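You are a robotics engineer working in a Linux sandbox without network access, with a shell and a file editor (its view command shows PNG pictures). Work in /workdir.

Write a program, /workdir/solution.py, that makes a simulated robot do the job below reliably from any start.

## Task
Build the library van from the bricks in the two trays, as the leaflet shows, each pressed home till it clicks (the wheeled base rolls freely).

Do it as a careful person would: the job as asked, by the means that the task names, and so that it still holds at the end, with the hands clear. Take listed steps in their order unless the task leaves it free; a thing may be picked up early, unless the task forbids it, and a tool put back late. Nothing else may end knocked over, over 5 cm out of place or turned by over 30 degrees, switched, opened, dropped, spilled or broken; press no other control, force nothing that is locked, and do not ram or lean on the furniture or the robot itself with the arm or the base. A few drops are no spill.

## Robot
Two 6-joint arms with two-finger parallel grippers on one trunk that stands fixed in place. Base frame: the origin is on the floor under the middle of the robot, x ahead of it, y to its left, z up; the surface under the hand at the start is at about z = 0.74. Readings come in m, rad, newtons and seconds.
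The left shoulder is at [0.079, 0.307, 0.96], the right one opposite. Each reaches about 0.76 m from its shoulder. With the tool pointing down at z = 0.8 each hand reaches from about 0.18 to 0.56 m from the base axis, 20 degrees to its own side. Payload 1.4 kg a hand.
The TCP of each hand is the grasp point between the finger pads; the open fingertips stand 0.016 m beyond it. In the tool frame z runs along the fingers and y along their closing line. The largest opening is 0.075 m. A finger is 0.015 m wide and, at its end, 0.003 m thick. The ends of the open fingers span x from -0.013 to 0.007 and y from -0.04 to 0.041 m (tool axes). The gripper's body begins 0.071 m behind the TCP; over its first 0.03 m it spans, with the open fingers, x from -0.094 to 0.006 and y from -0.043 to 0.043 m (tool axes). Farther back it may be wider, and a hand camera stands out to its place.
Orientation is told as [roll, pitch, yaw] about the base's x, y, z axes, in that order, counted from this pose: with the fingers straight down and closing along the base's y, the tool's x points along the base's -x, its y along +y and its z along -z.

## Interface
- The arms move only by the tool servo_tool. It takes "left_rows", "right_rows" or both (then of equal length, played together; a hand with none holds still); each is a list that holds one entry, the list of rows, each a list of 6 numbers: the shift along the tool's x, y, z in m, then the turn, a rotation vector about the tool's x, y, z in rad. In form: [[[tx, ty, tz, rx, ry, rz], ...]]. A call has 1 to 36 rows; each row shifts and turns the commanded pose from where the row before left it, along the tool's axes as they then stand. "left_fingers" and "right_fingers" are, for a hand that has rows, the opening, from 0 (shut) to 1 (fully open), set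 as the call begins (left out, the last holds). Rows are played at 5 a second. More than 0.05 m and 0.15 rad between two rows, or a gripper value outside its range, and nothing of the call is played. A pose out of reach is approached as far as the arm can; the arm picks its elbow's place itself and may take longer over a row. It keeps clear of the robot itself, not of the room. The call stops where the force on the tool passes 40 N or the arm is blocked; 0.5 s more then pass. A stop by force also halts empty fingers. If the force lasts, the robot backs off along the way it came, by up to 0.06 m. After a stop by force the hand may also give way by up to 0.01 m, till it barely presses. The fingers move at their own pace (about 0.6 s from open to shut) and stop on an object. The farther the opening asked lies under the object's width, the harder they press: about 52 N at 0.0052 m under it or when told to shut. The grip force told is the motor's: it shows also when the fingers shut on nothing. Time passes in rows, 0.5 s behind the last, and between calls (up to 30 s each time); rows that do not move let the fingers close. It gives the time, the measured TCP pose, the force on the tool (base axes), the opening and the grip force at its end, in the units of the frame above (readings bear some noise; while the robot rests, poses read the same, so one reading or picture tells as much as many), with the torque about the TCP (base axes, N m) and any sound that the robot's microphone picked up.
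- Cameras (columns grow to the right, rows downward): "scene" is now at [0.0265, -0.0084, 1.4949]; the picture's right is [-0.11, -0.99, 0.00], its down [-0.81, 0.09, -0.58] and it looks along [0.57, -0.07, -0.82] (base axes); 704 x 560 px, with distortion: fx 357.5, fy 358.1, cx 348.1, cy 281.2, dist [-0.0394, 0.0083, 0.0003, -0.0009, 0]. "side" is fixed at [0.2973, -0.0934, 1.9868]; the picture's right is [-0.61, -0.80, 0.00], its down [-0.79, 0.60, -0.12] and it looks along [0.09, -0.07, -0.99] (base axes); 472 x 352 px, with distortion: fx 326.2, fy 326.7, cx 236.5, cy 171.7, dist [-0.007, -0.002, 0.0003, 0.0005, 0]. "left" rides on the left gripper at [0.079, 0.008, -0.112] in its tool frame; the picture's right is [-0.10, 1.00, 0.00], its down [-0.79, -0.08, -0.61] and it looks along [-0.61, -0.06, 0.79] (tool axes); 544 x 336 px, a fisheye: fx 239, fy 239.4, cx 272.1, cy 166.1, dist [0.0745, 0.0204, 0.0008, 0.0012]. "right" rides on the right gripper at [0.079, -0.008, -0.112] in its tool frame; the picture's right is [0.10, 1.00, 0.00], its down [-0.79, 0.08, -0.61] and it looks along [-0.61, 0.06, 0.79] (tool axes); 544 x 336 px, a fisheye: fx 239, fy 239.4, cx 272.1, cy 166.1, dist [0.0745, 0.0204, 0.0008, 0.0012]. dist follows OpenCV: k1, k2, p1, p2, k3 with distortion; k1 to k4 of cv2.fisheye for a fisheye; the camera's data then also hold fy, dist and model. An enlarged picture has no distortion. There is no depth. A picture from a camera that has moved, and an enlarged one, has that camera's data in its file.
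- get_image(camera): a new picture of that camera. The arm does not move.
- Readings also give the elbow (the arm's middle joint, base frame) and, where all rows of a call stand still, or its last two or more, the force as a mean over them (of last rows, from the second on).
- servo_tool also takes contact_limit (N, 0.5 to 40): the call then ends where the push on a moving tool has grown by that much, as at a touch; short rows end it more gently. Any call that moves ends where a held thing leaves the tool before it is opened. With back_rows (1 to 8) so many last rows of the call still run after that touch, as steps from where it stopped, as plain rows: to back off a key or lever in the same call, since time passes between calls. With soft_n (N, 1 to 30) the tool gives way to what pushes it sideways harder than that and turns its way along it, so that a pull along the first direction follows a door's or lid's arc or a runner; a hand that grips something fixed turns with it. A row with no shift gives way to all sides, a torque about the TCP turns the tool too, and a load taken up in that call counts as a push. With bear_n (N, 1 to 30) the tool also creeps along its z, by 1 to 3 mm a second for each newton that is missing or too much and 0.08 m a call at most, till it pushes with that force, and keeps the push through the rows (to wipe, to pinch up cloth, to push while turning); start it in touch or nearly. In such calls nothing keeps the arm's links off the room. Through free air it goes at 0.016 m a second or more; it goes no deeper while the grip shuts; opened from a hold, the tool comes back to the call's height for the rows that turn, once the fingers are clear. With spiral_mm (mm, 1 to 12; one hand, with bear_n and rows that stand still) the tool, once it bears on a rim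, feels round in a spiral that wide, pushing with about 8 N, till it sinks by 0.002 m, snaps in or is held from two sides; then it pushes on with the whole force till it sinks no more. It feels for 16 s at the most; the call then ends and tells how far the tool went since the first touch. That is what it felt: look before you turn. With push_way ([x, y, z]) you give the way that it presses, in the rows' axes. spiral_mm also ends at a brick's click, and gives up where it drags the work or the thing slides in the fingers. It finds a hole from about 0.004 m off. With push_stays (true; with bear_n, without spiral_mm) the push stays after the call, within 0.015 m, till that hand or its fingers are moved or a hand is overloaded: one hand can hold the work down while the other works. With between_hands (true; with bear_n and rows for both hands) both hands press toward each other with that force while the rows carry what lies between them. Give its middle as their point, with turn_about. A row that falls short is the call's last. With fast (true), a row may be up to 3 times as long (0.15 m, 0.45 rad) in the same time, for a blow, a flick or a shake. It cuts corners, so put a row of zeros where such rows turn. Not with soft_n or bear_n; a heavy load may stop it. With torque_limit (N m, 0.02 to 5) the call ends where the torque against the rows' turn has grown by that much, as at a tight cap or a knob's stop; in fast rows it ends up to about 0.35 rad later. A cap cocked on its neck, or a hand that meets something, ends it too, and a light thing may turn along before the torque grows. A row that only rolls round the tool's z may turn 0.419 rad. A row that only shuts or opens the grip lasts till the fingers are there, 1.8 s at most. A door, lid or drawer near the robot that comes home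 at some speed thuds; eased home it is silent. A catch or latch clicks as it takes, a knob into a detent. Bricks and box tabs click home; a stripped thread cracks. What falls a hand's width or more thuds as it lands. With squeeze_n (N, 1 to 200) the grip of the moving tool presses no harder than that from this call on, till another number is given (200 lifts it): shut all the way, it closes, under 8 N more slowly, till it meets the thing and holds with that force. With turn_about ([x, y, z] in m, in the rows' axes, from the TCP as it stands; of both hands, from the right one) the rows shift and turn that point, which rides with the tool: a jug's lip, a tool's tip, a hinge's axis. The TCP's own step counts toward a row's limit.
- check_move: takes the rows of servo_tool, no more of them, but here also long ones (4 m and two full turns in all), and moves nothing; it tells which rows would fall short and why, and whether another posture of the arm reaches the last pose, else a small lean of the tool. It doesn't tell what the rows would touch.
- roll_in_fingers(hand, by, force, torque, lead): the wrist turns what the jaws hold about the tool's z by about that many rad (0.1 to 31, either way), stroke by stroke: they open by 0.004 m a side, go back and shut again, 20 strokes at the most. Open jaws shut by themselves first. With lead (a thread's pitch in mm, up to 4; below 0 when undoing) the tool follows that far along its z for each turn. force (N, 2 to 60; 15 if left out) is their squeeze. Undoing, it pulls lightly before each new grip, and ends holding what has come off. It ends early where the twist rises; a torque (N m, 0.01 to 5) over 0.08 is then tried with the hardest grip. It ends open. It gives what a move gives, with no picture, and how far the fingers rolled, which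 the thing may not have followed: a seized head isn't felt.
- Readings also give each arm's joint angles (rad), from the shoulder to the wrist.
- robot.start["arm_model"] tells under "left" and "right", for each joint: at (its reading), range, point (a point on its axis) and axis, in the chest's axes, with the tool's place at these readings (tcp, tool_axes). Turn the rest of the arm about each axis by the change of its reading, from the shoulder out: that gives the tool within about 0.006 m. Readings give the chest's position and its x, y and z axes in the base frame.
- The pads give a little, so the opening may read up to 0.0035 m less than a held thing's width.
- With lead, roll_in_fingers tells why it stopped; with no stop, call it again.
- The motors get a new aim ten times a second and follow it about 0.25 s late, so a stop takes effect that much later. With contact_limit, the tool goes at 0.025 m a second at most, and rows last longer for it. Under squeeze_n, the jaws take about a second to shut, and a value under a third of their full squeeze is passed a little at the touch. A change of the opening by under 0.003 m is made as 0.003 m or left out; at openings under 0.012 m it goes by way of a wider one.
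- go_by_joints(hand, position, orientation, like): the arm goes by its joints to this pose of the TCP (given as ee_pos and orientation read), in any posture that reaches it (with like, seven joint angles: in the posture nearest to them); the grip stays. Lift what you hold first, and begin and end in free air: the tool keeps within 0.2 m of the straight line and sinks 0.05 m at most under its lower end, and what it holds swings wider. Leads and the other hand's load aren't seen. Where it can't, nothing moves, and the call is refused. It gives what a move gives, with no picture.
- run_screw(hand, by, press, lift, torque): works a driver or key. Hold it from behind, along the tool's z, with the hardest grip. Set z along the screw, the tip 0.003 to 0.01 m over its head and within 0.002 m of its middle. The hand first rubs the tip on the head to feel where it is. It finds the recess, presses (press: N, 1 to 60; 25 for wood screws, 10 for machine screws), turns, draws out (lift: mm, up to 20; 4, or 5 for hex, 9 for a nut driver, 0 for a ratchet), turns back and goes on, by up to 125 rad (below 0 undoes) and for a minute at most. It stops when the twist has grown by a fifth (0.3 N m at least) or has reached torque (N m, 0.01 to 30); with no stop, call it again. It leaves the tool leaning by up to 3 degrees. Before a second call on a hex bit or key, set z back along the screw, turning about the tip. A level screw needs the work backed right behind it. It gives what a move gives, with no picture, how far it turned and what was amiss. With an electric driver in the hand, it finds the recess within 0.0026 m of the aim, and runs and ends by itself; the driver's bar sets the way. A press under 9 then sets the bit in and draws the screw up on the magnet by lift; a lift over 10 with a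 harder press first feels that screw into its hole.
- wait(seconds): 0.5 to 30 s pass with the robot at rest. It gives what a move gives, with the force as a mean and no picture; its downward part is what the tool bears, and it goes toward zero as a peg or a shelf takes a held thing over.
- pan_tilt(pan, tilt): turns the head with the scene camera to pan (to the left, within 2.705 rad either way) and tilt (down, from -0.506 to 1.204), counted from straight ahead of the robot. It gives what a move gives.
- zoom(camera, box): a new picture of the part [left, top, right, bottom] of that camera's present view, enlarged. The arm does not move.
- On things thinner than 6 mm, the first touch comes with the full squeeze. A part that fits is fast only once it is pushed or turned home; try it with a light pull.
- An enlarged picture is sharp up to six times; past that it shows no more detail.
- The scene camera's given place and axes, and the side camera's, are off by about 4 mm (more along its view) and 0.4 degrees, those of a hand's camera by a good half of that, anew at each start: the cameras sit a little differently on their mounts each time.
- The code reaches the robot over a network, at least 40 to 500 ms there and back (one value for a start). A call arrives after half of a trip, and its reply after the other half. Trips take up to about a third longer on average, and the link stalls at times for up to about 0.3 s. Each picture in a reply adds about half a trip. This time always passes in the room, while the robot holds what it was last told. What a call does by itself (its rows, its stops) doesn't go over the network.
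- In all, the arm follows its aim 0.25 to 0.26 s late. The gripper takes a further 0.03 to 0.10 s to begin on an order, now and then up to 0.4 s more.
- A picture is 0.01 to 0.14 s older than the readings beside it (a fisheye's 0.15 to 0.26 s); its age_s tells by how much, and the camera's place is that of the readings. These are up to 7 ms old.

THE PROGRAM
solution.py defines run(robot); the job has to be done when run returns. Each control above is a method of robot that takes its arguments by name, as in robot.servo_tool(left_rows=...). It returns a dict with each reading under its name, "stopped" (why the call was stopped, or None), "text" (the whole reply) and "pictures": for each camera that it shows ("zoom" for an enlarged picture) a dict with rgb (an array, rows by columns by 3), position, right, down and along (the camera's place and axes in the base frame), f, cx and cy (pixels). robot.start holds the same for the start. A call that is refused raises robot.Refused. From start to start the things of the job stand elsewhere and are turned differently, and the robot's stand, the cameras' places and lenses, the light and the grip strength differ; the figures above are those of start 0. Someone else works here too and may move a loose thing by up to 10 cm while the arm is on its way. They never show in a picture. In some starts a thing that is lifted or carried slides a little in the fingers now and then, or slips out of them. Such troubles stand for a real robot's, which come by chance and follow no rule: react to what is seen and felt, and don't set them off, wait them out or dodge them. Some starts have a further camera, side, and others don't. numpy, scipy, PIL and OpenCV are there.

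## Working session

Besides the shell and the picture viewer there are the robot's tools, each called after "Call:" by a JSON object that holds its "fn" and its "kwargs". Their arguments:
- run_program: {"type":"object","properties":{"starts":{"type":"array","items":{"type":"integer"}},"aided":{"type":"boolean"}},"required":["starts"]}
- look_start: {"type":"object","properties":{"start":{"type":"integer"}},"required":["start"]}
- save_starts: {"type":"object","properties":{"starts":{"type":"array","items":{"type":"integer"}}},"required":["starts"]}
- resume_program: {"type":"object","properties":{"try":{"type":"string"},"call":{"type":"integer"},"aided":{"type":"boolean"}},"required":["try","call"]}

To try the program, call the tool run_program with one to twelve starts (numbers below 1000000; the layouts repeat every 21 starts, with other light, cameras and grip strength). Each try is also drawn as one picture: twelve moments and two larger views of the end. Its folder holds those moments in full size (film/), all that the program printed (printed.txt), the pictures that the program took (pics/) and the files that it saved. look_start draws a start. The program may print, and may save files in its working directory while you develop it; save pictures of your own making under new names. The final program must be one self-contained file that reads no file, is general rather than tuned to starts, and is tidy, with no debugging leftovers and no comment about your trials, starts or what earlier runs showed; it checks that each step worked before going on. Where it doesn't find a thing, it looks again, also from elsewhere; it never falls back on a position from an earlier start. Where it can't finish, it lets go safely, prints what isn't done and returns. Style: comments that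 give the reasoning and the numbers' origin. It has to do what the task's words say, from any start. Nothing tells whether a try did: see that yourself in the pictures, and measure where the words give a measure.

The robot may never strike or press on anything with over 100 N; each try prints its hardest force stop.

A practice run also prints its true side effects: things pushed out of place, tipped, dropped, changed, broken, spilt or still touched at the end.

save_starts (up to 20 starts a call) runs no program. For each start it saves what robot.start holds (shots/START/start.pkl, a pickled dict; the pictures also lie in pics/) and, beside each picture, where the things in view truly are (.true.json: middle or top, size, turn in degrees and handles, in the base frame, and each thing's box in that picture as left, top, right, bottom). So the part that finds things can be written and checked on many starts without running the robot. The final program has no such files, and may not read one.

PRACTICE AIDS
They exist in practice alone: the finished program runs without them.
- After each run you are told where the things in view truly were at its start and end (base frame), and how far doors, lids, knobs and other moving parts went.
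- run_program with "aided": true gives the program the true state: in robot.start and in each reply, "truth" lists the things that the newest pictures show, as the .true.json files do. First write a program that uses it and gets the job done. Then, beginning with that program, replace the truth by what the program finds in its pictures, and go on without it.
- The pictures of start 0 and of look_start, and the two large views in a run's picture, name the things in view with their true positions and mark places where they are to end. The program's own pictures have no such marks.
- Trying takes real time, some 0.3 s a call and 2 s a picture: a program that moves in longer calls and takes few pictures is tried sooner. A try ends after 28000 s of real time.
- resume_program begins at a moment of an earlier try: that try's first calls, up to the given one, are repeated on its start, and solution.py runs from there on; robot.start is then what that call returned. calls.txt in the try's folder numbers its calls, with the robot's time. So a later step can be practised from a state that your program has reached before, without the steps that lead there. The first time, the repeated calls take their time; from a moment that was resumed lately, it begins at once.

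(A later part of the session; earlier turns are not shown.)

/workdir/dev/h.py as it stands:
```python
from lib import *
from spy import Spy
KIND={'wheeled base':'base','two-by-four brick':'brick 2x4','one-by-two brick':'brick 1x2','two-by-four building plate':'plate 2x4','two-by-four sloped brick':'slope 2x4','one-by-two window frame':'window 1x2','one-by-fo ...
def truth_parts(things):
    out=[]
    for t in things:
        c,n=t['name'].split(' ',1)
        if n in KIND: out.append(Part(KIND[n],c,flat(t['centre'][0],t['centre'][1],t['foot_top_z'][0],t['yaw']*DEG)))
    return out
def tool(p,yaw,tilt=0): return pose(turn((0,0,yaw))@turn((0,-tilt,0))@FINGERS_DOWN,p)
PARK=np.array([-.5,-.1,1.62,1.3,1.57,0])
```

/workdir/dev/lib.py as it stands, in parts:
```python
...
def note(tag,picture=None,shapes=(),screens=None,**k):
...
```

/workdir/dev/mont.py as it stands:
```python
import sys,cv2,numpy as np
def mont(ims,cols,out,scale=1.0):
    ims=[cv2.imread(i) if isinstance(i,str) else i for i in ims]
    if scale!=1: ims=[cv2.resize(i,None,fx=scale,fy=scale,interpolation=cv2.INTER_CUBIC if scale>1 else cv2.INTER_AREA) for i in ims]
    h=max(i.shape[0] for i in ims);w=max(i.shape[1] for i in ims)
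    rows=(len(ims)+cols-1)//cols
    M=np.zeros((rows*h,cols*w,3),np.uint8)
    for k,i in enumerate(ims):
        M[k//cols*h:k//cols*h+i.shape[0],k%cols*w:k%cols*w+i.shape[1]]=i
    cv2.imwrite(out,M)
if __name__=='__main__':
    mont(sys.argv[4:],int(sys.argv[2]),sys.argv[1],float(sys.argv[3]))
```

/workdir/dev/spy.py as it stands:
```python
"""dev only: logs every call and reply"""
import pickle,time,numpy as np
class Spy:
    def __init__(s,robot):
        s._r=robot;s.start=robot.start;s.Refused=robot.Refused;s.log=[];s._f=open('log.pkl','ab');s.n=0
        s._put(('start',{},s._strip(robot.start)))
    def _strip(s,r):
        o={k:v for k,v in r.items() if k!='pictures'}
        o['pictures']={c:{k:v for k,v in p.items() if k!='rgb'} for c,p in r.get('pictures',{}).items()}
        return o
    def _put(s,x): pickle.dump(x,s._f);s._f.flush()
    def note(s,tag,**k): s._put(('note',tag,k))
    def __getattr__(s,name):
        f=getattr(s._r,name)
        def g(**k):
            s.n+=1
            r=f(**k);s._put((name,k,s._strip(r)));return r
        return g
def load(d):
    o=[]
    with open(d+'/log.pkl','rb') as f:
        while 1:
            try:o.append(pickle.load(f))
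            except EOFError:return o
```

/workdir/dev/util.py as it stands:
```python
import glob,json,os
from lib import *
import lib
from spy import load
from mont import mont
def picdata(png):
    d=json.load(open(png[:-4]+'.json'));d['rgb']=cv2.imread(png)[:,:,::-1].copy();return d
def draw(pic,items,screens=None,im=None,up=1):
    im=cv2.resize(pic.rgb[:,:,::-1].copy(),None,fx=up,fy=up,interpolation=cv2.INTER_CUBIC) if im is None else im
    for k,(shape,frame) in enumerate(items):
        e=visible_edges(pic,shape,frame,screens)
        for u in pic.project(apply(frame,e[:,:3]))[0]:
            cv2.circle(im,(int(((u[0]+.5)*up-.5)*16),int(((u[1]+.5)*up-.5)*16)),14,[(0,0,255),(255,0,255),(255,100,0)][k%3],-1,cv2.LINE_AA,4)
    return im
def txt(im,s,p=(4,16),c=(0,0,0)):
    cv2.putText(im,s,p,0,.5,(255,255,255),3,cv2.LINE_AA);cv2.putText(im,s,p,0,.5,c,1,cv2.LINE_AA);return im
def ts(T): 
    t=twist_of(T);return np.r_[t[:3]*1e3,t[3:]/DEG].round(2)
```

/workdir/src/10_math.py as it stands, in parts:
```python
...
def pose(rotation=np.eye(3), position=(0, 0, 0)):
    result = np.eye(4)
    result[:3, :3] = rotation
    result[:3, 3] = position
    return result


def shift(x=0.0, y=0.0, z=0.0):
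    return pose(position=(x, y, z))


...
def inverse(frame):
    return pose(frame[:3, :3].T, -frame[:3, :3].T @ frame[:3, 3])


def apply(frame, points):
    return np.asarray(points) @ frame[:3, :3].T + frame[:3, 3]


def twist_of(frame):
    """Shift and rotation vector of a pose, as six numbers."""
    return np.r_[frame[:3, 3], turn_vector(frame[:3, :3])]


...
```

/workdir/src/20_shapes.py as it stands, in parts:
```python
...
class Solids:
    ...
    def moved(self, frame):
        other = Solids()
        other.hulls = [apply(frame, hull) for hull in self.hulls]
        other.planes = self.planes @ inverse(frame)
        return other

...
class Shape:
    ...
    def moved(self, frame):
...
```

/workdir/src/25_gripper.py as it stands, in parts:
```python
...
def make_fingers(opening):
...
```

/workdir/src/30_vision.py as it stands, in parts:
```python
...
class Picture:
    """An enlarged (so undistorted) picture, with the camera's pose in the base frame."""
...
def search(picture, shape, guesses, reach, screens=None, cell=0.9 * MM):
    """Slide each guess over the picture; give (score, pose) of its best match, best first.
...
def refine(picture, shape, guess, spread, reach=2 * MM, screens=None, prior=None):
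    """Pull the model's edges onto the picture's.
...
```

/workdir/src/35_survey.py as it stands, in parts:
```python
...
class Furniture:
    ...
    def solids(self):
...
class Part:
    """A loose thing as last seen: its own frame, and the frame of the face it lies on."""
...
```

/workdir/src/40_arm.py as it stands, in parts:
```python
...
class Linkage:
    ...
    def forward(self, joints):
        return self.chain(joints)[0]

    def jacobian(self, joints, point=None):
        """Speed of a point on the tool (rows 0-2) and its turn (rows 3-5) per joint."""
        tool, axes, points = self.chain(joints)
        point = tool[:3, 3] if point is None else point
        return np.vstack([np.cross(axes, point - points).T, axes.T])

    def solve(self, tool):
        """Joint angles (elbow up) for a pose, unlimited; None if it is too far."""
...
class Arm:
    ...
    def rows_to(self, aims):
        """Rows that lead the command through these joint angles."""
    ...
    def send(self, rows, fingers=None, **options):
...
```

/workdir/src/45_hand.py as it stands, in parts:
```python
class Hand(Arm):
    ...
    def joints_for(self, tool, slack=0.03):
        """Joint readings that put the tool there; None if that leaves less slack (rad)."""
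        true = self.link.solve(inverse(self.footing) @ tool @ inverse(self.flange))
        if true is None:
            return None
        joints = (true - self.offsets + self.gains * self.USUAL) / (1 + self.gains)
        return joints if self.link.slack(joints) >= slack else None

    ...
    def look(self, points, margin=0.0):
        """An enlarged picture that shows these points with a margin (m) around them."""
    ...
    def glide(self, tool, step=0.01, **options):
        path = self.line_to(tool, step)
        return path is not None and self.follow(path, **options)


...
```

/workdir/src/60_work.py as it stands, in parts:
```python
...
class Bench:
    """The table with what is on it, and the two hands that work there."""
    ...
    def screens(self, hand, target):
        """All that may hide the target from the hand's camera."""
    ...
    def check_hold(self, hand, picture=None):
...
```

View /workdir/dev/m1.png

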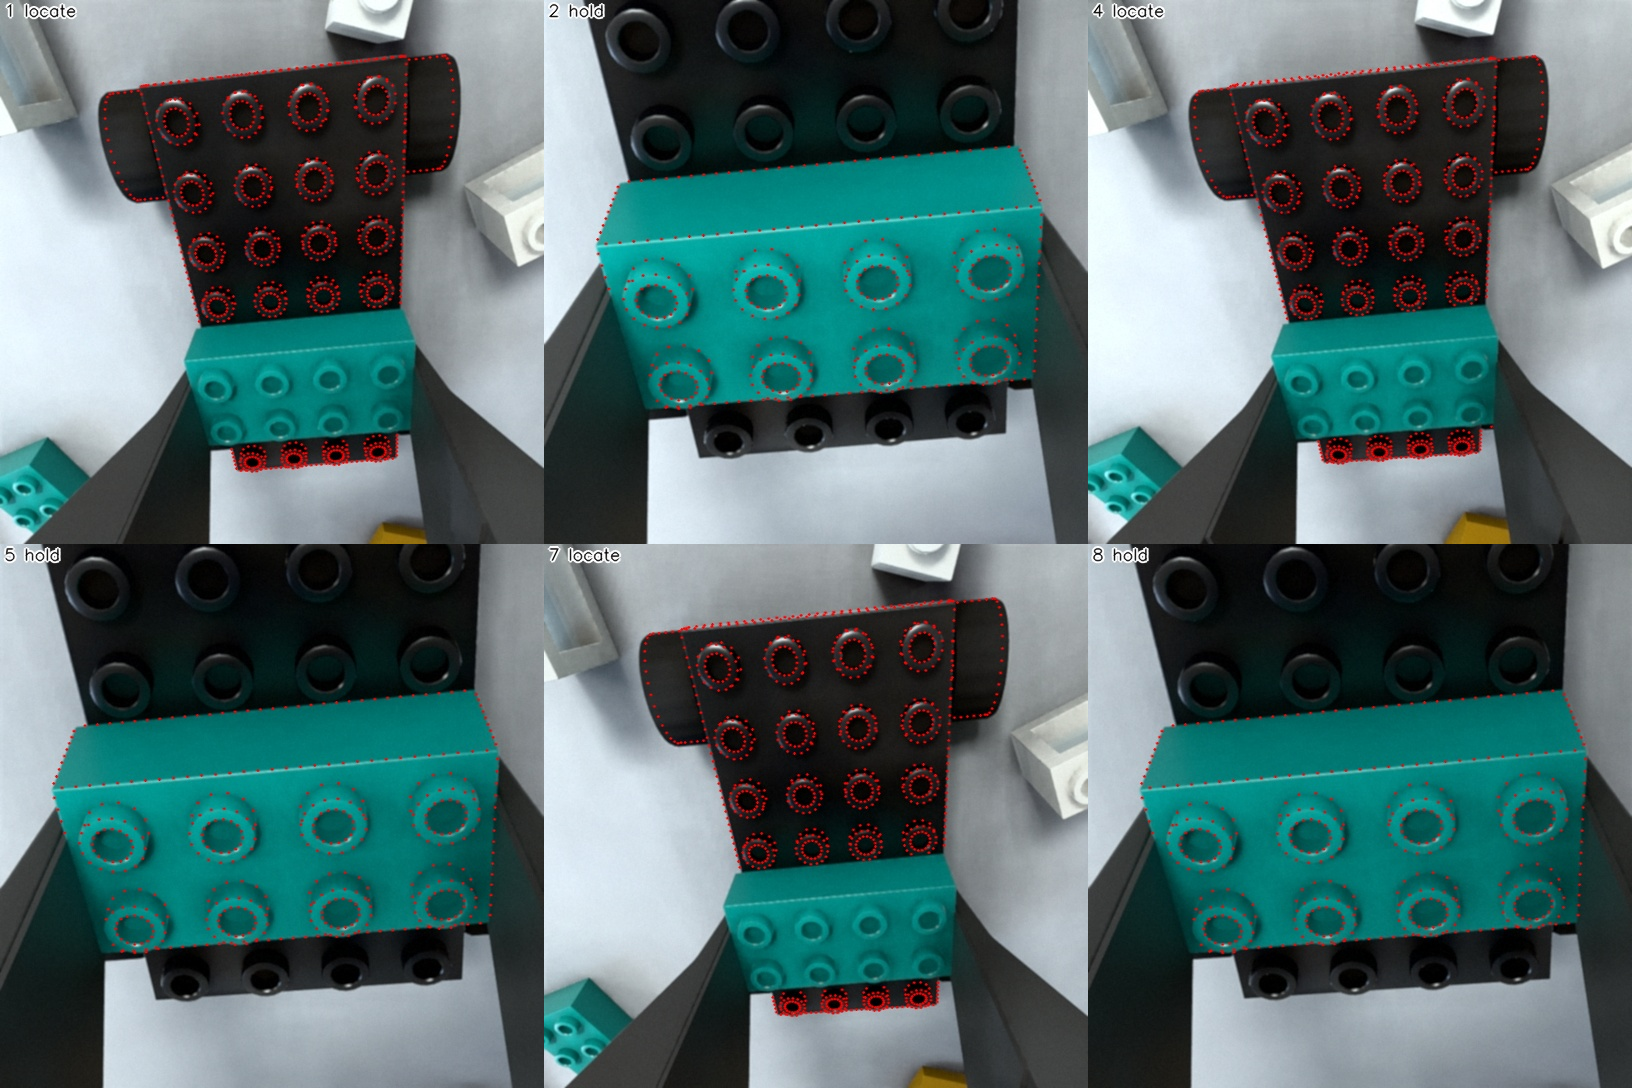

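```bash
cd /workdir && cat > dev/r9.py <<'EOF'
import sys; sys.path.insert(0,'/workdir/dev')
from h import *
import lib,pickle
def extra(r): return {k:v for k,v in r.items() if not k.startswith(('left','right','chest','head','text','pict','truth'))}
def restore(robot):
    s0=pickle.load(open('/workdir/shots/9/start.pkl','rb'));cur=robot.start
    robot=Spy(robot);SPY[0]=robot;robot.start=s0
    B=Bench(robot);S=pickle.load(open('/workdir/runs/010_start9/state.pkl','rb'))
    h=[x for x in B.hands if x.name==S['hand']][0];h.__dict__.update(S['st']);B.furniture=S['fu']
    base=Part('base','black',S['base']);base.seen_as=h.sightings[-1][2:];p=Part('brick 2x4','teal',np.eye(4));h.held=p;B.parts=[base,p];sl=S['sl']
    def rel(reach=.006):
        "held brick in slot frame, by picture only"
        pic=h.look(apply(base.frame,base.shape.corners),.004);sc=B.screens(h,base)
        g=search(pic,base.shape,[base.frame],reach,sc)[0][1]
        f=refine(pic,base.shape,g,[.005]*3+[.03]*3,.003,sc);f=refine(pic,base.shape,f.frame,[.005]*3+[.03]*3,.0012,sc)
        rel.base=f.frame
        return inverse(f.frame@sl)@h.tool@h.hold,f.score
    return B,h,base,p,sl,rel
EOF
cat > dev/e10.py <<'EOF'
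import sys; sys.path.insert(0,'/workdir/dev')
from r9 import *
def run(robot):
    B,h,base,p,sl,rel=restore(robot)
    tgt=lambda z: base.frame@sl@shift(z=z)@inverse(h.hold)
    h.glide(tgt(.05));q=h.joints_for(tgt(.03));s=np.sign(q-h.joints_for(tgt(.05)));note('dir',d=q-h.joints_for(tgt(.05)),q=q)
    D=DEAD_BAND;rng=np.random.default_rng(0);out=[]
    def prof(k,a):
        e=a+s*D*.7;b=a-s*(D+.025)
        if k==0: return [b,b,b,e,e]
        if k==1: return [b,b,b]+list(np.linspace(b,e,4)[1:])+[e]
        if k==2: return [b,b,b]+list(np.linspace(b,e,11)[1:])+[e]
        if k==3: return [a+(-1)**i*s*D*x for i,x in enumerate(np.linspace(3,.5,24))]+[a,a]
        if k==4: return [a+(-1)**(i//2)*s*D*x for i,x in enumerate(np.linspace(1.8,.5,32))]+[a,a]
        if k==5: return [b,b,b]+[a-s*.010]*2+[a+s*D*1.3,a,a]
    for k in range(6):
        for i in range(10):
            a=q+rng.uniform(-4e-3,4e-3,6)
            h.send(h.rows_to(prof(k,a)))
            m,sc=rel(.012);out.append((k,a,h.motors,m,sc,h.reply['left_ee_pos'],h.reply['left_orientation']))
    pickle.dump((out,h.link,q,h.hold,tgt(0)),open('out.pkl','wb'))
EOF
cp dev/e10.py solution.py
```

```text
(no output)
```

Call:
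{"fn": "resume_program", "kwargs": {"try": "010_start9", "call": 45}}

```text
start 9: the program ran to its end; ended at 376 s after 121 calls; force stops 0; side effects: van is still touched; picture: runs/012_start9/film.png
truly, at the start (base frame, m): black wheeled base middle [0.498, 0.054, 0.758], turned -87.0 degrees; teal two-by-four brick middle [0.521, -0.1, 0.752], turned 19.0 degrees; teal two-by-four brick middle [0.588, -0.358, 0.758], turned -21.0 degrees; teal two-by-four brick middle [0.461, 0.329, 0.758], turned -158.0 degrees; teal two-by-four sloped brick middle [0.276, -0.195, 0.752], turned -47.0 degrees; red one-by-two brick middle [0.352, 0.422, 0.758], turned -174.0 degrees; yellow one-by-two brick middle [0.543, 0.182, 0.752], turned 86.0 degrees; blue one-by-two brick middle [0.518, 0.549, 0.752], turned -90.0 degrees; green one-by-two brick middle [0.609, -0.26, 0.758], turned -57.0 degrees; purple one-by-two brick middle [0.567, -0.245, 0.758], turned -118.0 degrees; orange one-by-two brick middle [0.474, 0.399, 0.758], turned -37.0 degrees; white one-by-two window frame middle [0.306, -0.098, 0.761], turned 108.0 degrees; white one-by-two window frame middle [0.339, 0.053, 0.761], turned 164.0 degrees; white one-by-four window frame middle [0.335, -0.046, 0.761], turned -174.0 degrees; white one-by-four window frame middle [0.39, 0.116, 0.761], turned -67.0 degrees; teal two-by-four building plate middle [0.566, 0.373, 0.751], turned -99.0 degrees
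truly, at the end (base frame, m): black wheeled base middle [0.423, 0.027, 0.758], turned 0.0 degrees; teal two-by-four brick middle [0.521, -0.1, 0.752], turned 19.0 degrees; teal two-by-four brick middle [0.588, -0.358, 0.758], turned -21.0 degrees; teal two-by-four brick middle [0.432, 0.032, 0.809], turned 90.0 degrees; teal two-by-four sloped brick middle [0.276, -0.195, 0.752], turned -47.0 degrees; red one-by-two brick middle [0.352, 0.422, 0.758], turned -174.0 degrees; yellow one-by-two brick middle [0.543, 0.182, 0.752], turned 86.0 degrees; blue one-by-two brick middle [0.518, 0.549, 0.752], turned -90.0 degrees; green one-by-two brick middle [0.609, -0.26, 0.758], turned -57.0 degrees; purple one-by-two brick middle [0.567, -0.245, 0.758], turned -118.0 degrees; orange one-by-two brick middle [0.474, 0.399, 0.758], turned -37.0 degrees; white one-by-two window frame middle [0.306, -0.098, 0.761], turned 108.0 degrees; white one-by-two window frame middle [0.339, 0.053, 0.761], turned 164.0 degrees; white one-by-four window frame middle [0.335, -0.046, 0.761], turned -174.0 degrees; white one-by-four window frame middle [0.39, 0.116, 0.761], turned -67.0 degrees; teal two-by-four building plate middle [0.566, 0.373, 0.751], turned -99.0 degrees
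```

```bash
cd /workdir && cat runs/012_start9/notes.txt; cat > dev/a4.py <<'EOF'
import sys; sys.path.insert(0,'/workdir/dev')
from util import *; import pickle
out,link,q,hold,T0=pickle.load(open(sys.argv[1]+'/out.pkl','rb'))
T=link.forward(q)@hold;J=link.jacobian(q,T[:3,3]);R=T[:3,:3];J=np.vstack([R.T@J[:3],R.T@J[3:]])
for k in sorted({o[0] for o in out}):
    O=[o for o in out if o[0]==k];a=np.array([o[1] for o in O]);m=np.array([o[2] for o in O]);v=np.array([twist_of(o[3]) for o in O])
    res=(v-(a-q)@J.T);rm=v-(m-q)@J.T;S=np.r_[[1e3]*3,[1/DEG]*3]
    ee=np.array([link.solve(pose(Rotation.from_euler('xyz',o[6]).as_matrix()@FINGERS_DOWN,o[5])) for o in O])
    re=v-(ee-q)@J.T
    print(k,'a-m mean',((a-m).mean(0)*1e3).round(1),'sd',((a-m).std(0)*1e3).round(1),'ee-m sd',((ee-m).std(0)*1e3).round(1))
    print('   vis-cmd mean',(res.mean(0)*S).round(1),'sd',(res.std(0)*S).round(2),'vis-mot sd',(rm.std(0)*S).round(2),'vis-ee',(re.std(0)*S).round(2))
    print('   joint resid by vision sd',(np.linalg.solve(J,res.T).std(1)*1e3).round(1),'mean',(np.linalg.solve(J,res.T).mean(1)*1e3).round(1), 'score',np.mean([o[4] for o in O]).round(2))
EOF
python3 dev/a4.py runs/012_start9
```

```text
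1 dir d=[0.000453 -0.00876 0.097 -0.0896 -9.96e-06 0.000453] q=[0.567 1.17 0.633 1.4 1.58 0.582]
0 a-m mean [ -6.2 -11.7 -17.1   1.9  -0.9  -0.2] sd [ 1.6  8.1 15.1  8.7  1.   2.9] ee-m sd [0.8 1.6 2.5 1.7 0.6 0.4]
   vis-cmd mean [ 2.2  6.3 21.   1.4 -0.9 -0.3] sd [0.33 1.23 1.44 0.35 0.17 0.11] vis-mot sd [0.46 0.44 1.05 0.37 0.17 0.05] vis-ee [0.51 0.5  1.06 0.38 0.16 0.07]
   joint resid by vision sd [ 2.6 19.  37.8 23.5  3.3  3.3] mean [   3.7   20.  -118.   126.3   -0.1   -0.6] score 0.4
1 a-m mean [ -5.  -10.7 -17.9   1.1  -2.1  -2.1] sd [ 1.5  6.3 10.1  6.8  1.9  1.3] ee-m sd [0.6 1.3 2.9 2.  1.  0.4]
   vis-cmd mean [ 4.   5.7 21.   1.3 -1.1 -0. ] sd [0.88 0.9  1.   0.42 0.19 0.11] vis-mot sd [0.37 0.37 0.47 0.2  0.13 0.05] vis-ee [0.25 0.32 0.39 0.21 0.12 0.05]
   joint resid by vision sd [ 1.5 14.3 24.7 16.4  2.4  2.1] mean [   1.    16.3 -111.1  123.6    3.1    1. ] score 0.41
2 a-m mean [ -1.3  -8.9 -20.5   2.5  -2.4  -2.9] sd [1.6 3.2 5.9 4.2 2.2 2. ] ee-m sd [0.7 2.  3.7 2.5 0.9 0.9]
   vis-cmd mean [ 5.3  4.5 21.4  1.3 -1.   0.2] sd [0.73 0.91 1.57 0.22 0.25 0.07] vis-mot sd [0.24 0.29 0.46 0.18 0.09 0.06] vis-ee [0.17 0.27 0.52 0.22 0.07 0.07]
   joint resid by vision sd [ 1.7  8.5 16.7 10.8  2.5  2.2] mean [  -3.1   15.3 -110.5  123.1    2.4    0.5] score 0.41
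3 a-m mean [  0.6   3.1 -20.8   5.    1.1   0.7] sd [ 1.1  6.1 11.   5.4  0.9  1.3] ee-m sd [0.5 1.4 2.8 1.9 1.  1.1]
   vis-cmd mean [ 2.8  2.7 26.8  1.1 -0.2 -0. ] sd [1.34 2.04 3.8  0.5  0.33 0.06] vis-mot sd [0.5  0.58 0.26 0.42 0.13 0.07] vis-ee [0.53 0.49 0.25 0.44 0.13 0.05]
   joint resid by vision sd [ 1.7 15.2 38.5 23.4  4.8  1.5] mean [  -4.1   23.2 -148.1  142.9   -7.    -4.3] score 0.41
4 a-m mean [  0.4  15.7 -54.9  25.   -1.    0.5] sd [ 2.   8.6 17.7 10.5  1.1  1.1] ee-m sd [0.6 1.1 1.4 1.3 0.6 0.8]
   vis-cmd mean [ 4.5  4.4 24.9  1.1 -0.4  0. ] sd [1.03 1.73 2.03 0.64 0.24 0.04] vis-mot sd [0.71 0.73 0.67 0.77 0.12 0.08] vis-ee [0.52 0.65 0.63 0.76 0.09 0.06]
   joint resid by vision sd [ 3.1 27.  54.2 33.8  6.5  2.9] mean [ -4.4   2.  -99.2 116.5  -4.8  -3.6] score 0.41
5 a-m mean [ -3.3  18.7 -73.7  36.8  -9.   -0.5] sd [ 0.9  6.3 12.7  6.7  0.7  1.6] ee-m sd [0.6 1.4 3.2 2.2 0.7 0.6]
   vis-cmd mean [ 5.3  6.9 21.6  0.4 -1.1 -0.2] sd [1.01 0.95 1.44 0.14 0.15 0.04] vis-mot sd [0.5  0.44 0.27 0.05 0.07 0.07] vis-ee [0.31 0.34 0.24 0.05 0.04 0.06]
   joint resid by vision sd [ 1.1  8.9 18.   8.8  1.4  1.5] mean [  3.3 -32.2 -21.8  69.9  11.4   0.7] score 0.4
```

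```bash
cd /workdir && cat > dev/e11.py <<'EOF'
import sys; sys.path.insert(0,'/workdir/dev')
from r9 import *
def run(robot):
    B,h,base,p,sl,rel=restore(robot)
    F=base.frame
    tgt=lambda z,x=0,y=0: F@sl@shift(x,y,z)@inverse(h.hold)
    D=DEAD_BAND
    corr=np.zeros(3)
    def press(n):
        J=h.link.jacobian(h.joints,(h.link.forward(h.joints)@h.hold)[:3,3]);return J[:3].T@np.array([0,0,-n])/STIFFNESS
    for want in (2.0,2.0,2.0,1.7,1.7,1.4,1.4,1.1,1.1,.8,.8,.5,.5,.2,.2,0,0,0):
        q=h.joints_for(tgt(.003-corr[2],-corr[0],want*MM-corr[1]));up=h.joints_for(tgt(.025-corr[2],-corr[0],want*MM-corr[1]))
        s=np.sign(q-up);s[[0,4,5]]=1;s[1]=1
        e=q+s*D*.7;b=up-s*D;b[[0,4,5]]-=.012;b[1]=min(b[1],q[1]-D[1]-.015)
        h.send(h.rows_to([b,b,b]+list(np.linspace(b,e,4)[1:])+[e]))
        m,sc=rel(.012);note('land',want=want,m=m,F=h.force,base=rel.base,x=extra(h.reply))
        t=twist_of(m);corr[:2]+=.7*(t[:2]-(0,want*MM));corr[2]+=.7*(t[2]-.004) if t[2]>.005 else 0
        if np.hypot(*t[:2])<want*MM+.0006 and np.hypot(*t[:2])>want*MM-.0006:
            for n in(8,18,30):
                h.send(h.rows_to(np.linspace(h.aim,e+press(n),4)[1:])+[STILL]*2)
                m,sc=rel(.012);note('   press',n=n,m=m,F=h.force,base=rel.base,x=extra(h.reply))
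            if m[2,3]<.002: break
            h.send(h.rows_to(np.linspace(h.aim,e,4)[1:]))
    print(h.reply['text'])
EOF
cp dev/e11.py solution.py
```

```text
(no output)
```

Call:
{"fn": "resume_program", "kwargs": {"try": "010_start9", "call": 45}}

```text
start 9: the program ran to its end; ended at 114 s after 25 calls; force stops 0; side effects: van is still touched; picture: runs/013_start9/film.png
truly, at the start (base frame, m): black wheeled base middle [0.498, 0.054, 0.758], turned -87.0 degrees; teal two-by-four brick middle [0.521, -0.1, 0.752], turned 19.0 degrees; teal two-by-four brick middle [0.588, -0.358, 0.758], turned -21.0 degrees; teal two-by-four brick middle [0.461, 0.329, 0.758], turned -158.0 degrees; teal two-by-four sloped brick middle [0.276, -0.195, 0.752], turned -47.0 degrees; red one-by-two brick middle [0.352, 0.422, 0.758], turned -174.0 degrees; yellow one-by-two brick middle [0.543, 0.182, 0.752], turned 86.0 degrees; blue one-by-two brick middle [0.518, 0.549, 0.752], turned -90.0 degrees; green one-by-two brick middle [0.609, -0.26, 0.758], turned -57.0 degrees; purple one-by-two brick middle [0.567, -0.245, 0.758], turned -118.0 degrees; orange one-by-two brick middle [0.474, 0.399, 0.758], turned -37.0 degrees; white one-by-two window frame middle [0.306, -0.098, 0.761], turned 108.0 degrees; white one-by-two window frame middle [0.339, 0.053, 0.761], turned 164.0 degrees; white one-by-four window frame middle [0.335, -0.046, 0.761], turned -174.0 degrees; white one-by-four window frame middle [0.39, 0.116, 0.761], turned -67.0 degrees; teal two-by-four building plate middle [0.566, 0.373, 0.751], turned -99.0 degrees
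truly, at the end (base frame, m): black wheeled base middle [0.43, 0.027, 0.758], turned 0.0 degrees; teal two-by-four brick middle [0.521, -0.1, 0.752], turned 19.0 degrees; teal two-by-four brick middle [0.588, -0.358, 0.758], turned -21.0 degrees; teal two-by-four brick middle [0.447, 0.026, 0.788], turned 90.0 degrees; teal two-by-four sloped brick middle [0.276, -0.195, 0.752], turned -47.0 degrees; red one-by-two brick middle [0.352, 0.422, 0.758], turned -174.0 degrees; yellow one-by-two brick middle [0.543, 0.182, 0.752], turned 86.0 degrees; blue one-by-two brick middle [0.518, 0.549, 0.752], turned -90.0 degrees; green one-by-two brick middle [0.609, -0.26, 0.758], turned -57.0 degrees; purple one-by-two brick middle [0.567, -0.245, 0.758], turned -118.0 degrees; orange one-by-two brick middle [0.474, 0.399, 0.758], turned -37.0 degrees; white one-by-two window frame middle [0.306, -0.098, 0.761], turned 108.0 degrees; white one-by-two window frame middle [0.339, 0.053, 0.761], turned 164.0 degrees; white one-by-four window frame middle [0.335, -0.046, 0.761], turned -174.0 degrees; white one-by-four window frame middle [0.39, 0.116, 0.761], turned -67.0 degrees; teal two-by-four building plate middle [0.566, 0.373, 0.751], turned -99.0 degrees
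time: 113.6
left_ee_pos: [0.4423, 0.0318, 0.7904]
left_orientation: [0.059, 0.061, 0.014]
left_contact_force: [-2.9, 2.9, 31.6]
left_mean force: [-0.77, 1.55, 31.55]
left_torque: [-0.16, 0.05, -0.03]
left_grip_width: 0.0629
left_grasp_force: 53.4
left_joint angles: [0.565, 1.262, 0.0, 0.6, 1.363, 1.587, 0.578]
left_elbow: [0.2889, 0.1541, 1.0401]
right_ee_pos: [0.296, -0.4316, 1.0563]
right_orientation: [0.002, -0.34, -0.496]
right_contact_force: [2.7, -1.2, 2.5]
right_mean force: [3.46, -0.4, 1.82]
right_torque: [-0.04, 0.06, -0.07]
right_grip_width: 0.0751
right_grasp_force: 0.1
right_joint angles: [-0.51, -0.11, 0.0, 1.62, 1.293, 1.564, -0.012]
right_elbow: [0.0522, -0.2959, 1.2219]
left joints allow a turn about the tool's z of: [2.618, -1.396]
chest position: [-0.0003, 0.0, 0.96]
chest axes: [[1.0, 0.0, 0.0005], [0.0, 1.0, 0.0], [-0.0005, 0.0, 1.0]]
head pan, tilt: [0.0, 1.0]
```

```bash
cd /workdir && cat runs/013_start9/notes.txt | sed "s/'stopped': None, //"
```

```text
2 land want=2 m=[3.9 6.0 4.2 0.5 0.2 0.1] F=[1.2 -0.9 4.1] base=[424.1 22.0 737.6 0.3 0.3 -0.1] x={'time': 82.2}
4 land want=2 m=[0.5 6.2 4.5 1.0 -0.1 -0.1] F=[1 0 4.5] base=[427.0 23.7 739.6 0.1 -0.2 0.1] x={'time': 85.3}
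6 land want=2 m=[1.5 1.8 4.5 1.2 -0.2 0.1] F=[2 -0.3 4.9] base=[424.6 21.5 739.5 0.0 -0.3 -0.1] x={'time': 88.5}
8    press n=8 m=[1.5 1.8 4.5 0.9 -0.2 0.1] F=[-6.1 5 10.6] base=[424.7 22.1 738.5 0.1 -0.1 -0.0] x={'time': 90.8}
10    press n=18 m=[1.4 2.1 4.3 0.0 0.1 0.4] F=[-4.7 5.5 20.1] base=[430.4 21.1 737.1 0.3 -0.2 -0.3] x={'time': 93.3}
12    press n=30 m=[1.4 2.1 4.3 -0.1 0.1 0.4] F=[2.8 -0.4 30.1] base=[427.3 23.4 730.5 0.7 0.4 -0.3] x={'time': 95.8}
15 land want=1.7 m=[-1.0 9.1 5.5 0.2 -0.7 0.5] F=[0.4 -0.4 3.5] base=[433.3 23.7 738.5 -0.5 0.5 -0.3] x={'time': 100.2}
17 land want=1.7 m=[-2.6 0.4 4.3 1.1 0.2 -0.3] F=[0.9 0.7 4.8] base=[429.9 22.7 740.8 0.2 -0.5 0.0] x={'time': 103.3}
19 land want=1.4 m=[-0.9 -1.2 4.0 1.2 0.0 -0.1] F=[5.6 -3.5 6.7] base=[429.3 20.9 740.9 -0.0 -0.7 -0.2] x={'time': 106.3}
21    press n=8 m=[-0.9 -1.2 3.9 1.0 0.1 -0.1] F=[5 -3.8 13.3] base=[424.9 23.6 737.9 0.3 -0.0 -0.1] x={'time': 108.7}
23    press n=18 m=[-0.9 -1.2 3.9 0.8 0.1 -0.0] F=[-0.1 1.2 22.3] base=[425.9 23.5 737.1 0.3 0.0 -0.1] x={'time': 111.1}
25    press n=30 m=[-2.5 -2.3 -1.8 2.8 2.1 -1.1] F=[-2.9 2.9 31.6] base=[427.2 26.8 736.3 2.7 -2.2 0.9] x={'time': 113.6}
```

```bash
cd /workdir; ls runs/013_start9/pics | tail -8; python3 dev/mont.py dev/m1.png 2 1 $(ls runs/013_start9/pics/*zoom.png | tail -2)
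```

```text
081_zoom.json
081_zoom.png
084_zoom.json
084_zoom.png
086_zoom.json
086_zoom.png
088_zoom.json
088_zoom.png
```

View /workdir/dev/m1.png

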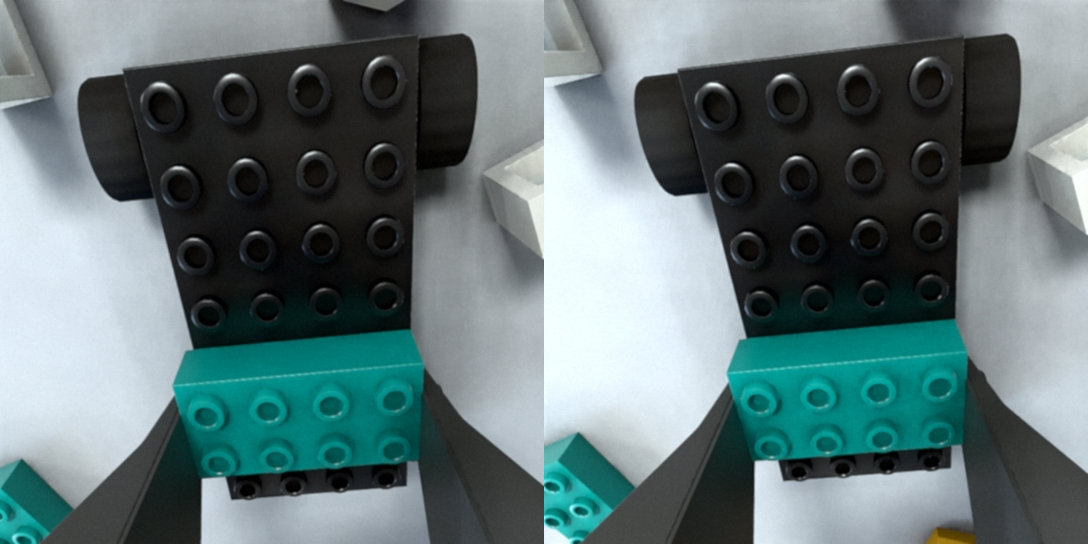

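```bash
cd /workdir && cat > dev/e12.py <<'EOF'
import sys; sys.path.insert(0,'/workdir/dev')
from r9 import *
def run(robot):
    B,h,base,p,sl,rel=restore(robot)
    F=base.frame
    tgt=lambda z,x=0,y=0: F@sl@shift(x,y,z)@inverse(h.hold)
    D=DEAD_BAND
    corr=np.array([.002,.003,0]);least=1.3
    def press(n):
        J=h.link.jacobian(h.joints,(h.link.forward(h.joints)@h.hold)[:3,3]);return J[:3].T@np.array([0,0,-n])/STIFFNESS
    for i in range(45):
        q=h.joints_for(tgt(.003-corr[2],-corr[0],-corr[1]));up=h.joints_for(tgt(.02-corr[2],-corr[0],-corr[1]))
        s=np.sign(q-up);s[[0,4,5]]=1;s[1]=1
        e=q+s*D*.7;b=up-s*D;b[[0,4,5]]-=.012;b[1]=min(b[1],q[1]-D[1]-.015)
        h.send(h.rows_to([b,b,b]+list(np.linspace(b,e,7)[1:])+[e]))
        m,sc=rel(.012);note('land',m=m,F=h.force,base=rel.base[:2,3]*1e3,x=extra(h.reply))
        t=twist_of(m);corr[:2]+=.35*np.clip(t[:2],-.003,.003);corr[2]+=.5*(t[2]-.004) if t[2]>.005 else 0
        if np.hypot(*t[:2])<least*MM:
            least=max(.35,np.hypot(*t[:2])/MM-.15)
            for n in(6,12,18,24):
                h.send(h.rows_to(np.linspace(h.aim,e+press(n),4)[1:])+[STILL]*2);B.check_hold(h)
                m,sc=rel(.012);note('   press',n=n,m=m,F=h.force,x=extra(h.reply))
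            if m[2,3]<.003: break
            h.send(h.rows_to(np.linspace(h.aim,e,4)[1:]))
EOF
cp dev/e12.py solution.py
```

```text
(no output)
```

Call:
{"fn": "resume_program", "kwargs": {"try": "010_start9", "call": 45}}

```text
start 9: the program ran to its end; ended at 229 s after 93 calls; force stops 0; side effects: van is still touched; picture: runs/014_start9/film.png
truly, at the start (base frame, m): black wheeled base middle [0.498, 0.054, 0.758], turned -87.0 degrees; teal two-by-four brick middle [0.521, -0.1, 0.752], turned 19.0 degrees; teal two-by-four brick middle [0.588, -0.358, 0.758], turned -21.0 degrees; teal two-by-four brick middle [0.461, 0.329, 0.758], turned -158.0 degrees; teal two-by-four sloped brick middle [0.276, -0.195, 0.752], turned -47.0 degrees; red one-by-two brick middle [0.352, 0.422, 0.758], turned -174.0 degrees; yellow one-by-two brick middle [0.543, 0.182, 0.752], turned 86.0 degrees; blue one-by-two brick middle [0.518, 0.549, 0.752], turned -90.0 degrees; green one-by-two brick middle [0.609, -0.26, 0.758], turned -57.0 degrees; purple one-by-two brick middle [0.567, -0.245, 0.758], turned -118.0 degrees; orange one-by-two brick middle [0.474, 0.399, 0.758], turned -37.0 degrees; white one-by-two window frame middle [0.306, -0.098, 0.761], turned 108.0 degrees; white one-by-two window frame middle [0.339, 0.053, 0.761], turned 164.0 degrees; white one-by-four window frame middle [0.335, -0.046, 0.761], turned -174.0 degrees; white one-by-four window frame middle [0.39, 0.116, 0.761], turned -67.0 degrees; teal two-by-four building plate middle [0.566, 0.373, 0.751], turned -99.0 degrees
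truly, at the end (base frame, m): black wheeled base middle [0.417, 0.026, 0.758], turned 0.0 degrees; teal two-by-four brick middle [0.521, -0.1, 0.752], turned 19.0 degrees; teal two-by-four brick middle [0.588, -0.358, 0.758], turned -21.0 degrees; teal two-by-four brick middle [0.433, 0.026, 0.784], turned 90.0 degrees; teal two-by-four sloped brick middle [0.276, -0.195, 0.752], turned -47.0 degrees; red one-by-two brick middle [0.352, 0.422, 0.758], turned -174.0 degrees; yellow one-by-two brick middle [0.543, 0.182, 0.752], turned 86.0 degrees; blue one-by-two brick middle [0.518, 0.549, 0.752], turned -90.0 degrees; green one-by-two brick middle [0.609, -0.26, 0.758], turned -57.0 degrees; purple one-by-two brick middle [0.567, -0.245, 0.758], turned -118.0 degrees; orange one-by-two brick middle [0.474, 0.399, 0.758], turned -37.0 degrees; white one-by-two window frame middle [0.306, -0.098, 0.761], turned 108.0 degrees; white one-by-two window frame middle [0.333, 0.052, 0.761], turned 166.0 degrees; white one-by-four window frame middle [0.335, -0.046, 0.761], turned -174.0 degrees; white one-by-four window frame middle [0.39, 0.116, 0.761], turned -67.0 degrees; teal two-by-four building plate middle [0.566, 0.373, 0.751], turned -99.0 degrees
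```

```bash
cd /workdir && cat runs/014_start9/notes.txt | sed "s/'stopped': None, //"
```

```text
2 land m=[1.0 1.7 4.4 0.5 0.2 0.0] F=[0.4 -0.5 3.7] base=[425 22.1] x={'time': 82.8}
4 land m=[-0.1 0.4 4.4 0.7 0.1 0.2] F=[1.7 -0.7 3.5] base=[425 22.5] x={'time': 86.4}
6 hold score=0.538 miss=[-0.0 -0.0 -0.0 -0.0 0.0 -0.0] opening=0.0629
7    press n=6 m=[-0.2 0.4 4.4 0.6 0.1 0.2] F=[-3.8 3.6 7.7] x={'time': 88.8}
9 hold score=0.535 miss=[-0.0 -0.0 -0.0 0.0 0.0 -0.0] opening=0.0629
10    press n=12 m=[-0.2 0.4 4.3 0.5 0.2 0.2] F=[-5.7 4.7 14.2] x={'time': 91.7}
12 hold score=0.536 miss=[0.0 -0.0 0.0 -0.0 -0.0 0.0] opening=0.0629
13    press n=18 m=[-0.2 0.4 4.0 -0.9 0.3 0.4] F=[-2.6 4.3 20.4] x={'time': 94.7}
15 hold score=0.535 miss=[-0.0 0.0 0.0 0.0 0.0 0.0] opening=0.0629
16    press n=24 m=[-0.2 0.7 4.4 -0.5 0.2 0.4] F=[0.5 0.1 24.9] x={'time': 97.6}
19 land m=[0.0 8.1 5.9 -1.3 -0.1 0.5] F=[-3.8 2.3 4.2] base=[432 21.6] x={'time': 103.2}
21 land m=[2.8 5.8 4.6 1.4 -0.0 0.2] F=[7.1 -3.1 5.8] base=[428 21.1] x={'time': 106.8}
23 land m=[-1.7 0.5 4.3 0.7 0.1 0.1] F=[6.5 -3.4 7.1] base=[428 22.5] x={'time': 110.5}
25 land m=[1.7 -0.0 4.3 1.0 0.1 0.0] F=[-2.9 3 4.3] base=[425 21.4] x={'time': 114.2}
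27 land m=[-1.5 -1.1 4.0 0.4 0.2 0.2] F=[-2 0.6 3.6] base=[426 23.6] x={'time': 117.8}
29 land m=[5.0 -0.3 4.6 1.4 -0.4 0.2] F=[2.4 0.1 6.7] base=[425 20.9] x={'time': 121.4}
31 land m=[-2.3 -0.8 4.0 0.4 0.1 -0.1] F=[0.9 -1.1 3.3] base=[426 24.3] x={'time': 125.0}
33 land m=[3.1 -1.3 4.2 1.3 0.2 0.2] F=[5.3 -2.1 7.4] base=[423 21] x={'time': 128.8}
35 land m=[-1.8 -1.9 3.9 0.8 0.1 -0.1] F=[-2.8 2.9 4.7] base=[425 23.6] x={'time': 132.4}
37 land m=[-0.9 -1.0 3.9 0.6 0.1 -0.1] F=[0.7 0.6 3.6] base=[425 23.7] x={'time': 136.1}
39 land m=[-1.8 -2.1 3.8 0.3 0.2 0.1] F=[-1.1 1.3 3.9] base=[424 23.5] x={'time': 139.7}
41 land m=[3.8 -1.5 4.3 1.1 -0.1 0.1] F=[6.7 -1.8 7] base=[422 20.6] x={'time': 143.4}
43 land m=[-0.9 -1.5 3.8 0.5 0.3 0.1] F=[-0.7 1.2 3.1] base=[423 24.1] x={'time': 147.1}
45 land m=[-0.9 -1.6 3.8 0.5 0.3 0.0] F=[4.1 -3.6 4.6] base=[423 23.9] x={'time': 150.8}
47 land m=[-0.7 -0.8 3.9 0.5 0.2 0.1] F=[-7 4.7 2.9] base=[423 23.9] x={'time': 154.4}
49 land m=[-0.2 1.2 4.2 0.7 0.2 0.0] F=[3.5 -0.3 4.1] base=[424 24] x={'time': 157.9}
51 land m=[1.3 1.4 4.3 0.7 0.1 0.1] F=[-4.7 5.1 4.2] base=[423 23.2] x={'time': 161.6}
53 land m=[-0.7 -3.3 3.8 0.6 0.3 0.2] F=[-2.6 2.1 4.6] base=[423 22.8] x={'time': 165.2}
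55 land m=[2.8 -1.5 4.2 1.1 0.2 0.1] F=[3.7 -0.8 6.2] base=[420 21.6] x={'time': 168.9}
57 land m=[2.5 -0.3 4.3 1.4 -0.0 0.3] F=[7.3 -3.2 7.4] base=[421 22.2] x={'time': 172.5}
59 land m=[-2.7 -2.1 3.8 0.4 0.2 -0.0] F=[0.9 0 4.4] base=[421 23.8] x={'time': 176.1}
61 land m=[-2.0 -2.2 3.8 0.4 0.2 -0.1] F=[3.8 -2.1 3.5] base=[420 23.5] x={'time': 179.6}
63 land m=[-0.9 -1.8 3.9 0.2 0.1 0.3] F=[0.9 0.5 3.3] base=[420 23.2] x={'time': 183.3}
65 land m=[1.1 -0.0 4.1 0.8 0.2 0.1] F=[3.2 -1.9 6.1] base=[420 22.5] x={'time': 186.9}
67 land m=[2.7 0.9 4.3 1.1 -0.0 0.5] F=[-1.2 2.8 4.5] base=[420 21.1] x={'time': 190.4}
69 land m=[2.8 1.2 4.3 1.2 -0.1 0.3] F=[3.8 -0.9 6.2] base=[419 21.7] x={'time': 194.1}
71 land m=[-2.5 -0.2 3.9 0.7 0.2 0.1] F=[-7 5 3.4] base=[421 23.3] x={'time': 197.7}
73 land m=[1.6 -0.8 4.2 1.1 0.1 0.4] F=[7.7 -2.6 6.4] base=[417 21.3] x={'time': 201.4}
75 land m=[-2.3 -4.6 2.7 2.0 -0.4 0.3] F=[-2.6 1.7 3.9] base=[416 23.5] x={'time': 205.1}
77 land m=[-0.9 -3.2 3.1 2.2 0.4 0.3] F=[-1.9 1.9 3.4] base=[417 23.4] x={'time': 208.8}
79 land m=[1.8 -1.5 4.1 1.0 0.1 0.1] F=[0.7 2.5 4.8] base=[416 21.3] x={'time': 212.5}
81 land m=[-0.1 -0.3 3.5 0.5 0.0 0.1] F=[1.2 -0.3 2.4] base=[417 23] x={'time': 216.1}
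83 hold score=0.534 miss=[0.0 -0.1 0.3 -0.4 -0.1 -0.0] opening=0.0629
84    press n=6 m=[-0.0 -0.5 3.2 -0.0 -0.1 0.0] F=[-3.3 2.5 7.8] x={'time': 218.5}
86 hold score=0.548 miss=[-0.0 -0.0 -0.1 0.0 0.0 -0.0] opening=0.0629
87    press n=12 m=[-0.1 -2.2 2.0 1.3 -0.4 0.1] F=[-6.6 6.1 14.5] x={'time': 221.5}
89 hold score=0.551 miss=[0.0 -0.0 0.0 -0.0 -0.0 0.0] opening=0.0629
90    press n=18 m=[-0.2 -2.2 1.8 1.2 -1.1 0.3] F=[0.5 0.7 19.7] x={'time': 224.4}
92 hold score=0.554 miss=[0.0 -0.0 0.0 -0.1 0.0 -0.0] opening=0.0629
93    press n=24 m=[-0.1 -2.2 -0.8 1.0 -0.4 0.1] F=[-3.1 4.5 25.2] x={'time': 227.4}
```

```bash
cd /workdir && cat > dev/a5.py <<'EOF'
import sys; sys.path.insert(0,'/workdir/dev')
from util import *; import pickle
S=pickle.load(open('runs/010_start9/state.pkl','rb'));sl=S['sl'];hold=S['st']['hold'];mount=S['st']['mount']
fs=sorted(glob.glob('runs/014_start9/pics/*_zoom.png'))
d=picdata(fs[-1]);pic=Picture(d,mount.copy())   # tool frame
br,ba=SHAPES['brick 2x4'],SHAPES['base']
fing=make_fingers(.0629).solids
f=refine(pic,br,hold,[.004]*3+[.05]*3,.002,fing);print(ts(inverse(hold)@f.frame),f.score)
G=f.frame@inverse(sl);sc=fing+br.solids.moved(f.frame)
f2=refine(pic,ba,G,[.004]*3+[.05]*3,.0012,sc);print(ts(inverse(f2.frame@sl)@f.frame),f2.score)
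im=draw(pic,[(ba,G)],sc,up=3);im=draw(pic,[(br,f.frame)],fing,im=im,up=3)
cv2.imwrite('dev/m1.png',im[50:,150:1500])
for l in load('runs/014_start9')[-12:]:
    if l[0]=='servo_tool': print([k for k in l[2] if not k.startswith(('left','right'))], l[2]['text'][-200:])
EOF
python3 dev/a5.py
```

```text
[-0.01 -0.16  0.26 -0.84 -0.13 -0.02] 0.5139929763351134
[-0.05 -0.53  0.13 -0.67 -0.27 -0.02] 0.3906702216424961
['stopped', 'text', 'time', 'chest position', 'chest axes', 'head pan, tilt', 'pictures'] 221]
left joints allow a turn about the tool's z of: [2.793, -1.396]
chest position: [-0.0, 0.0, 0.96]
chest axes: [[1.0, 0.0, 0.0001], [0.0, 1.0, 0.0], [-0.0001, 0.0, 1.0]]
head pan, tilt: [0.0, 1.0]
['stopped', 'text', 'time', 'chest position', 'chest axes', 'head pan, tilt', 'pictures'] ]
left joints allow a turn about the tool's z of: [2.793, -1.396]
chest position: [-0.0001, 0.0, 0.96]
chest axes: [[1.0, 0.0, 0.0002], [0.0, 1.0, 0.0], [-0.0002, 0.0, 1.0]]
head pan, tilt: [0.0, 1.0]
['stopped', 'text', 'time', 'chest position', 'chest axes', 'head pan, tilt', 'pictures'] ]
left joints allow a turn about the tool's z of: [2.793, -1.396]
chest position: [-0.0001, 0.0, 0.96]
chest axes: [[1.0, 0.0, 0.0003], [0.0, 1.0, 0.0], [-0.0003, 0.0, 1.0]]
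head pan, tilt: [0.0, 1.0]
['stopped', 'text', 'time', 'chest position', 'chest axes', 'head pan, tilt', 'pictures'] ]
left joints allow a turn about the tool's z of: [2.793, -1.396]
chest position: [-0.0002, 0.0, 0.96]
chest axes: [[1.0, 0.0, 0.0004], [0.0, 1.0, 0.0], [-0.0004, 0.0, 1.0]]
head pan, tilt: [0.0, 1.0]
```

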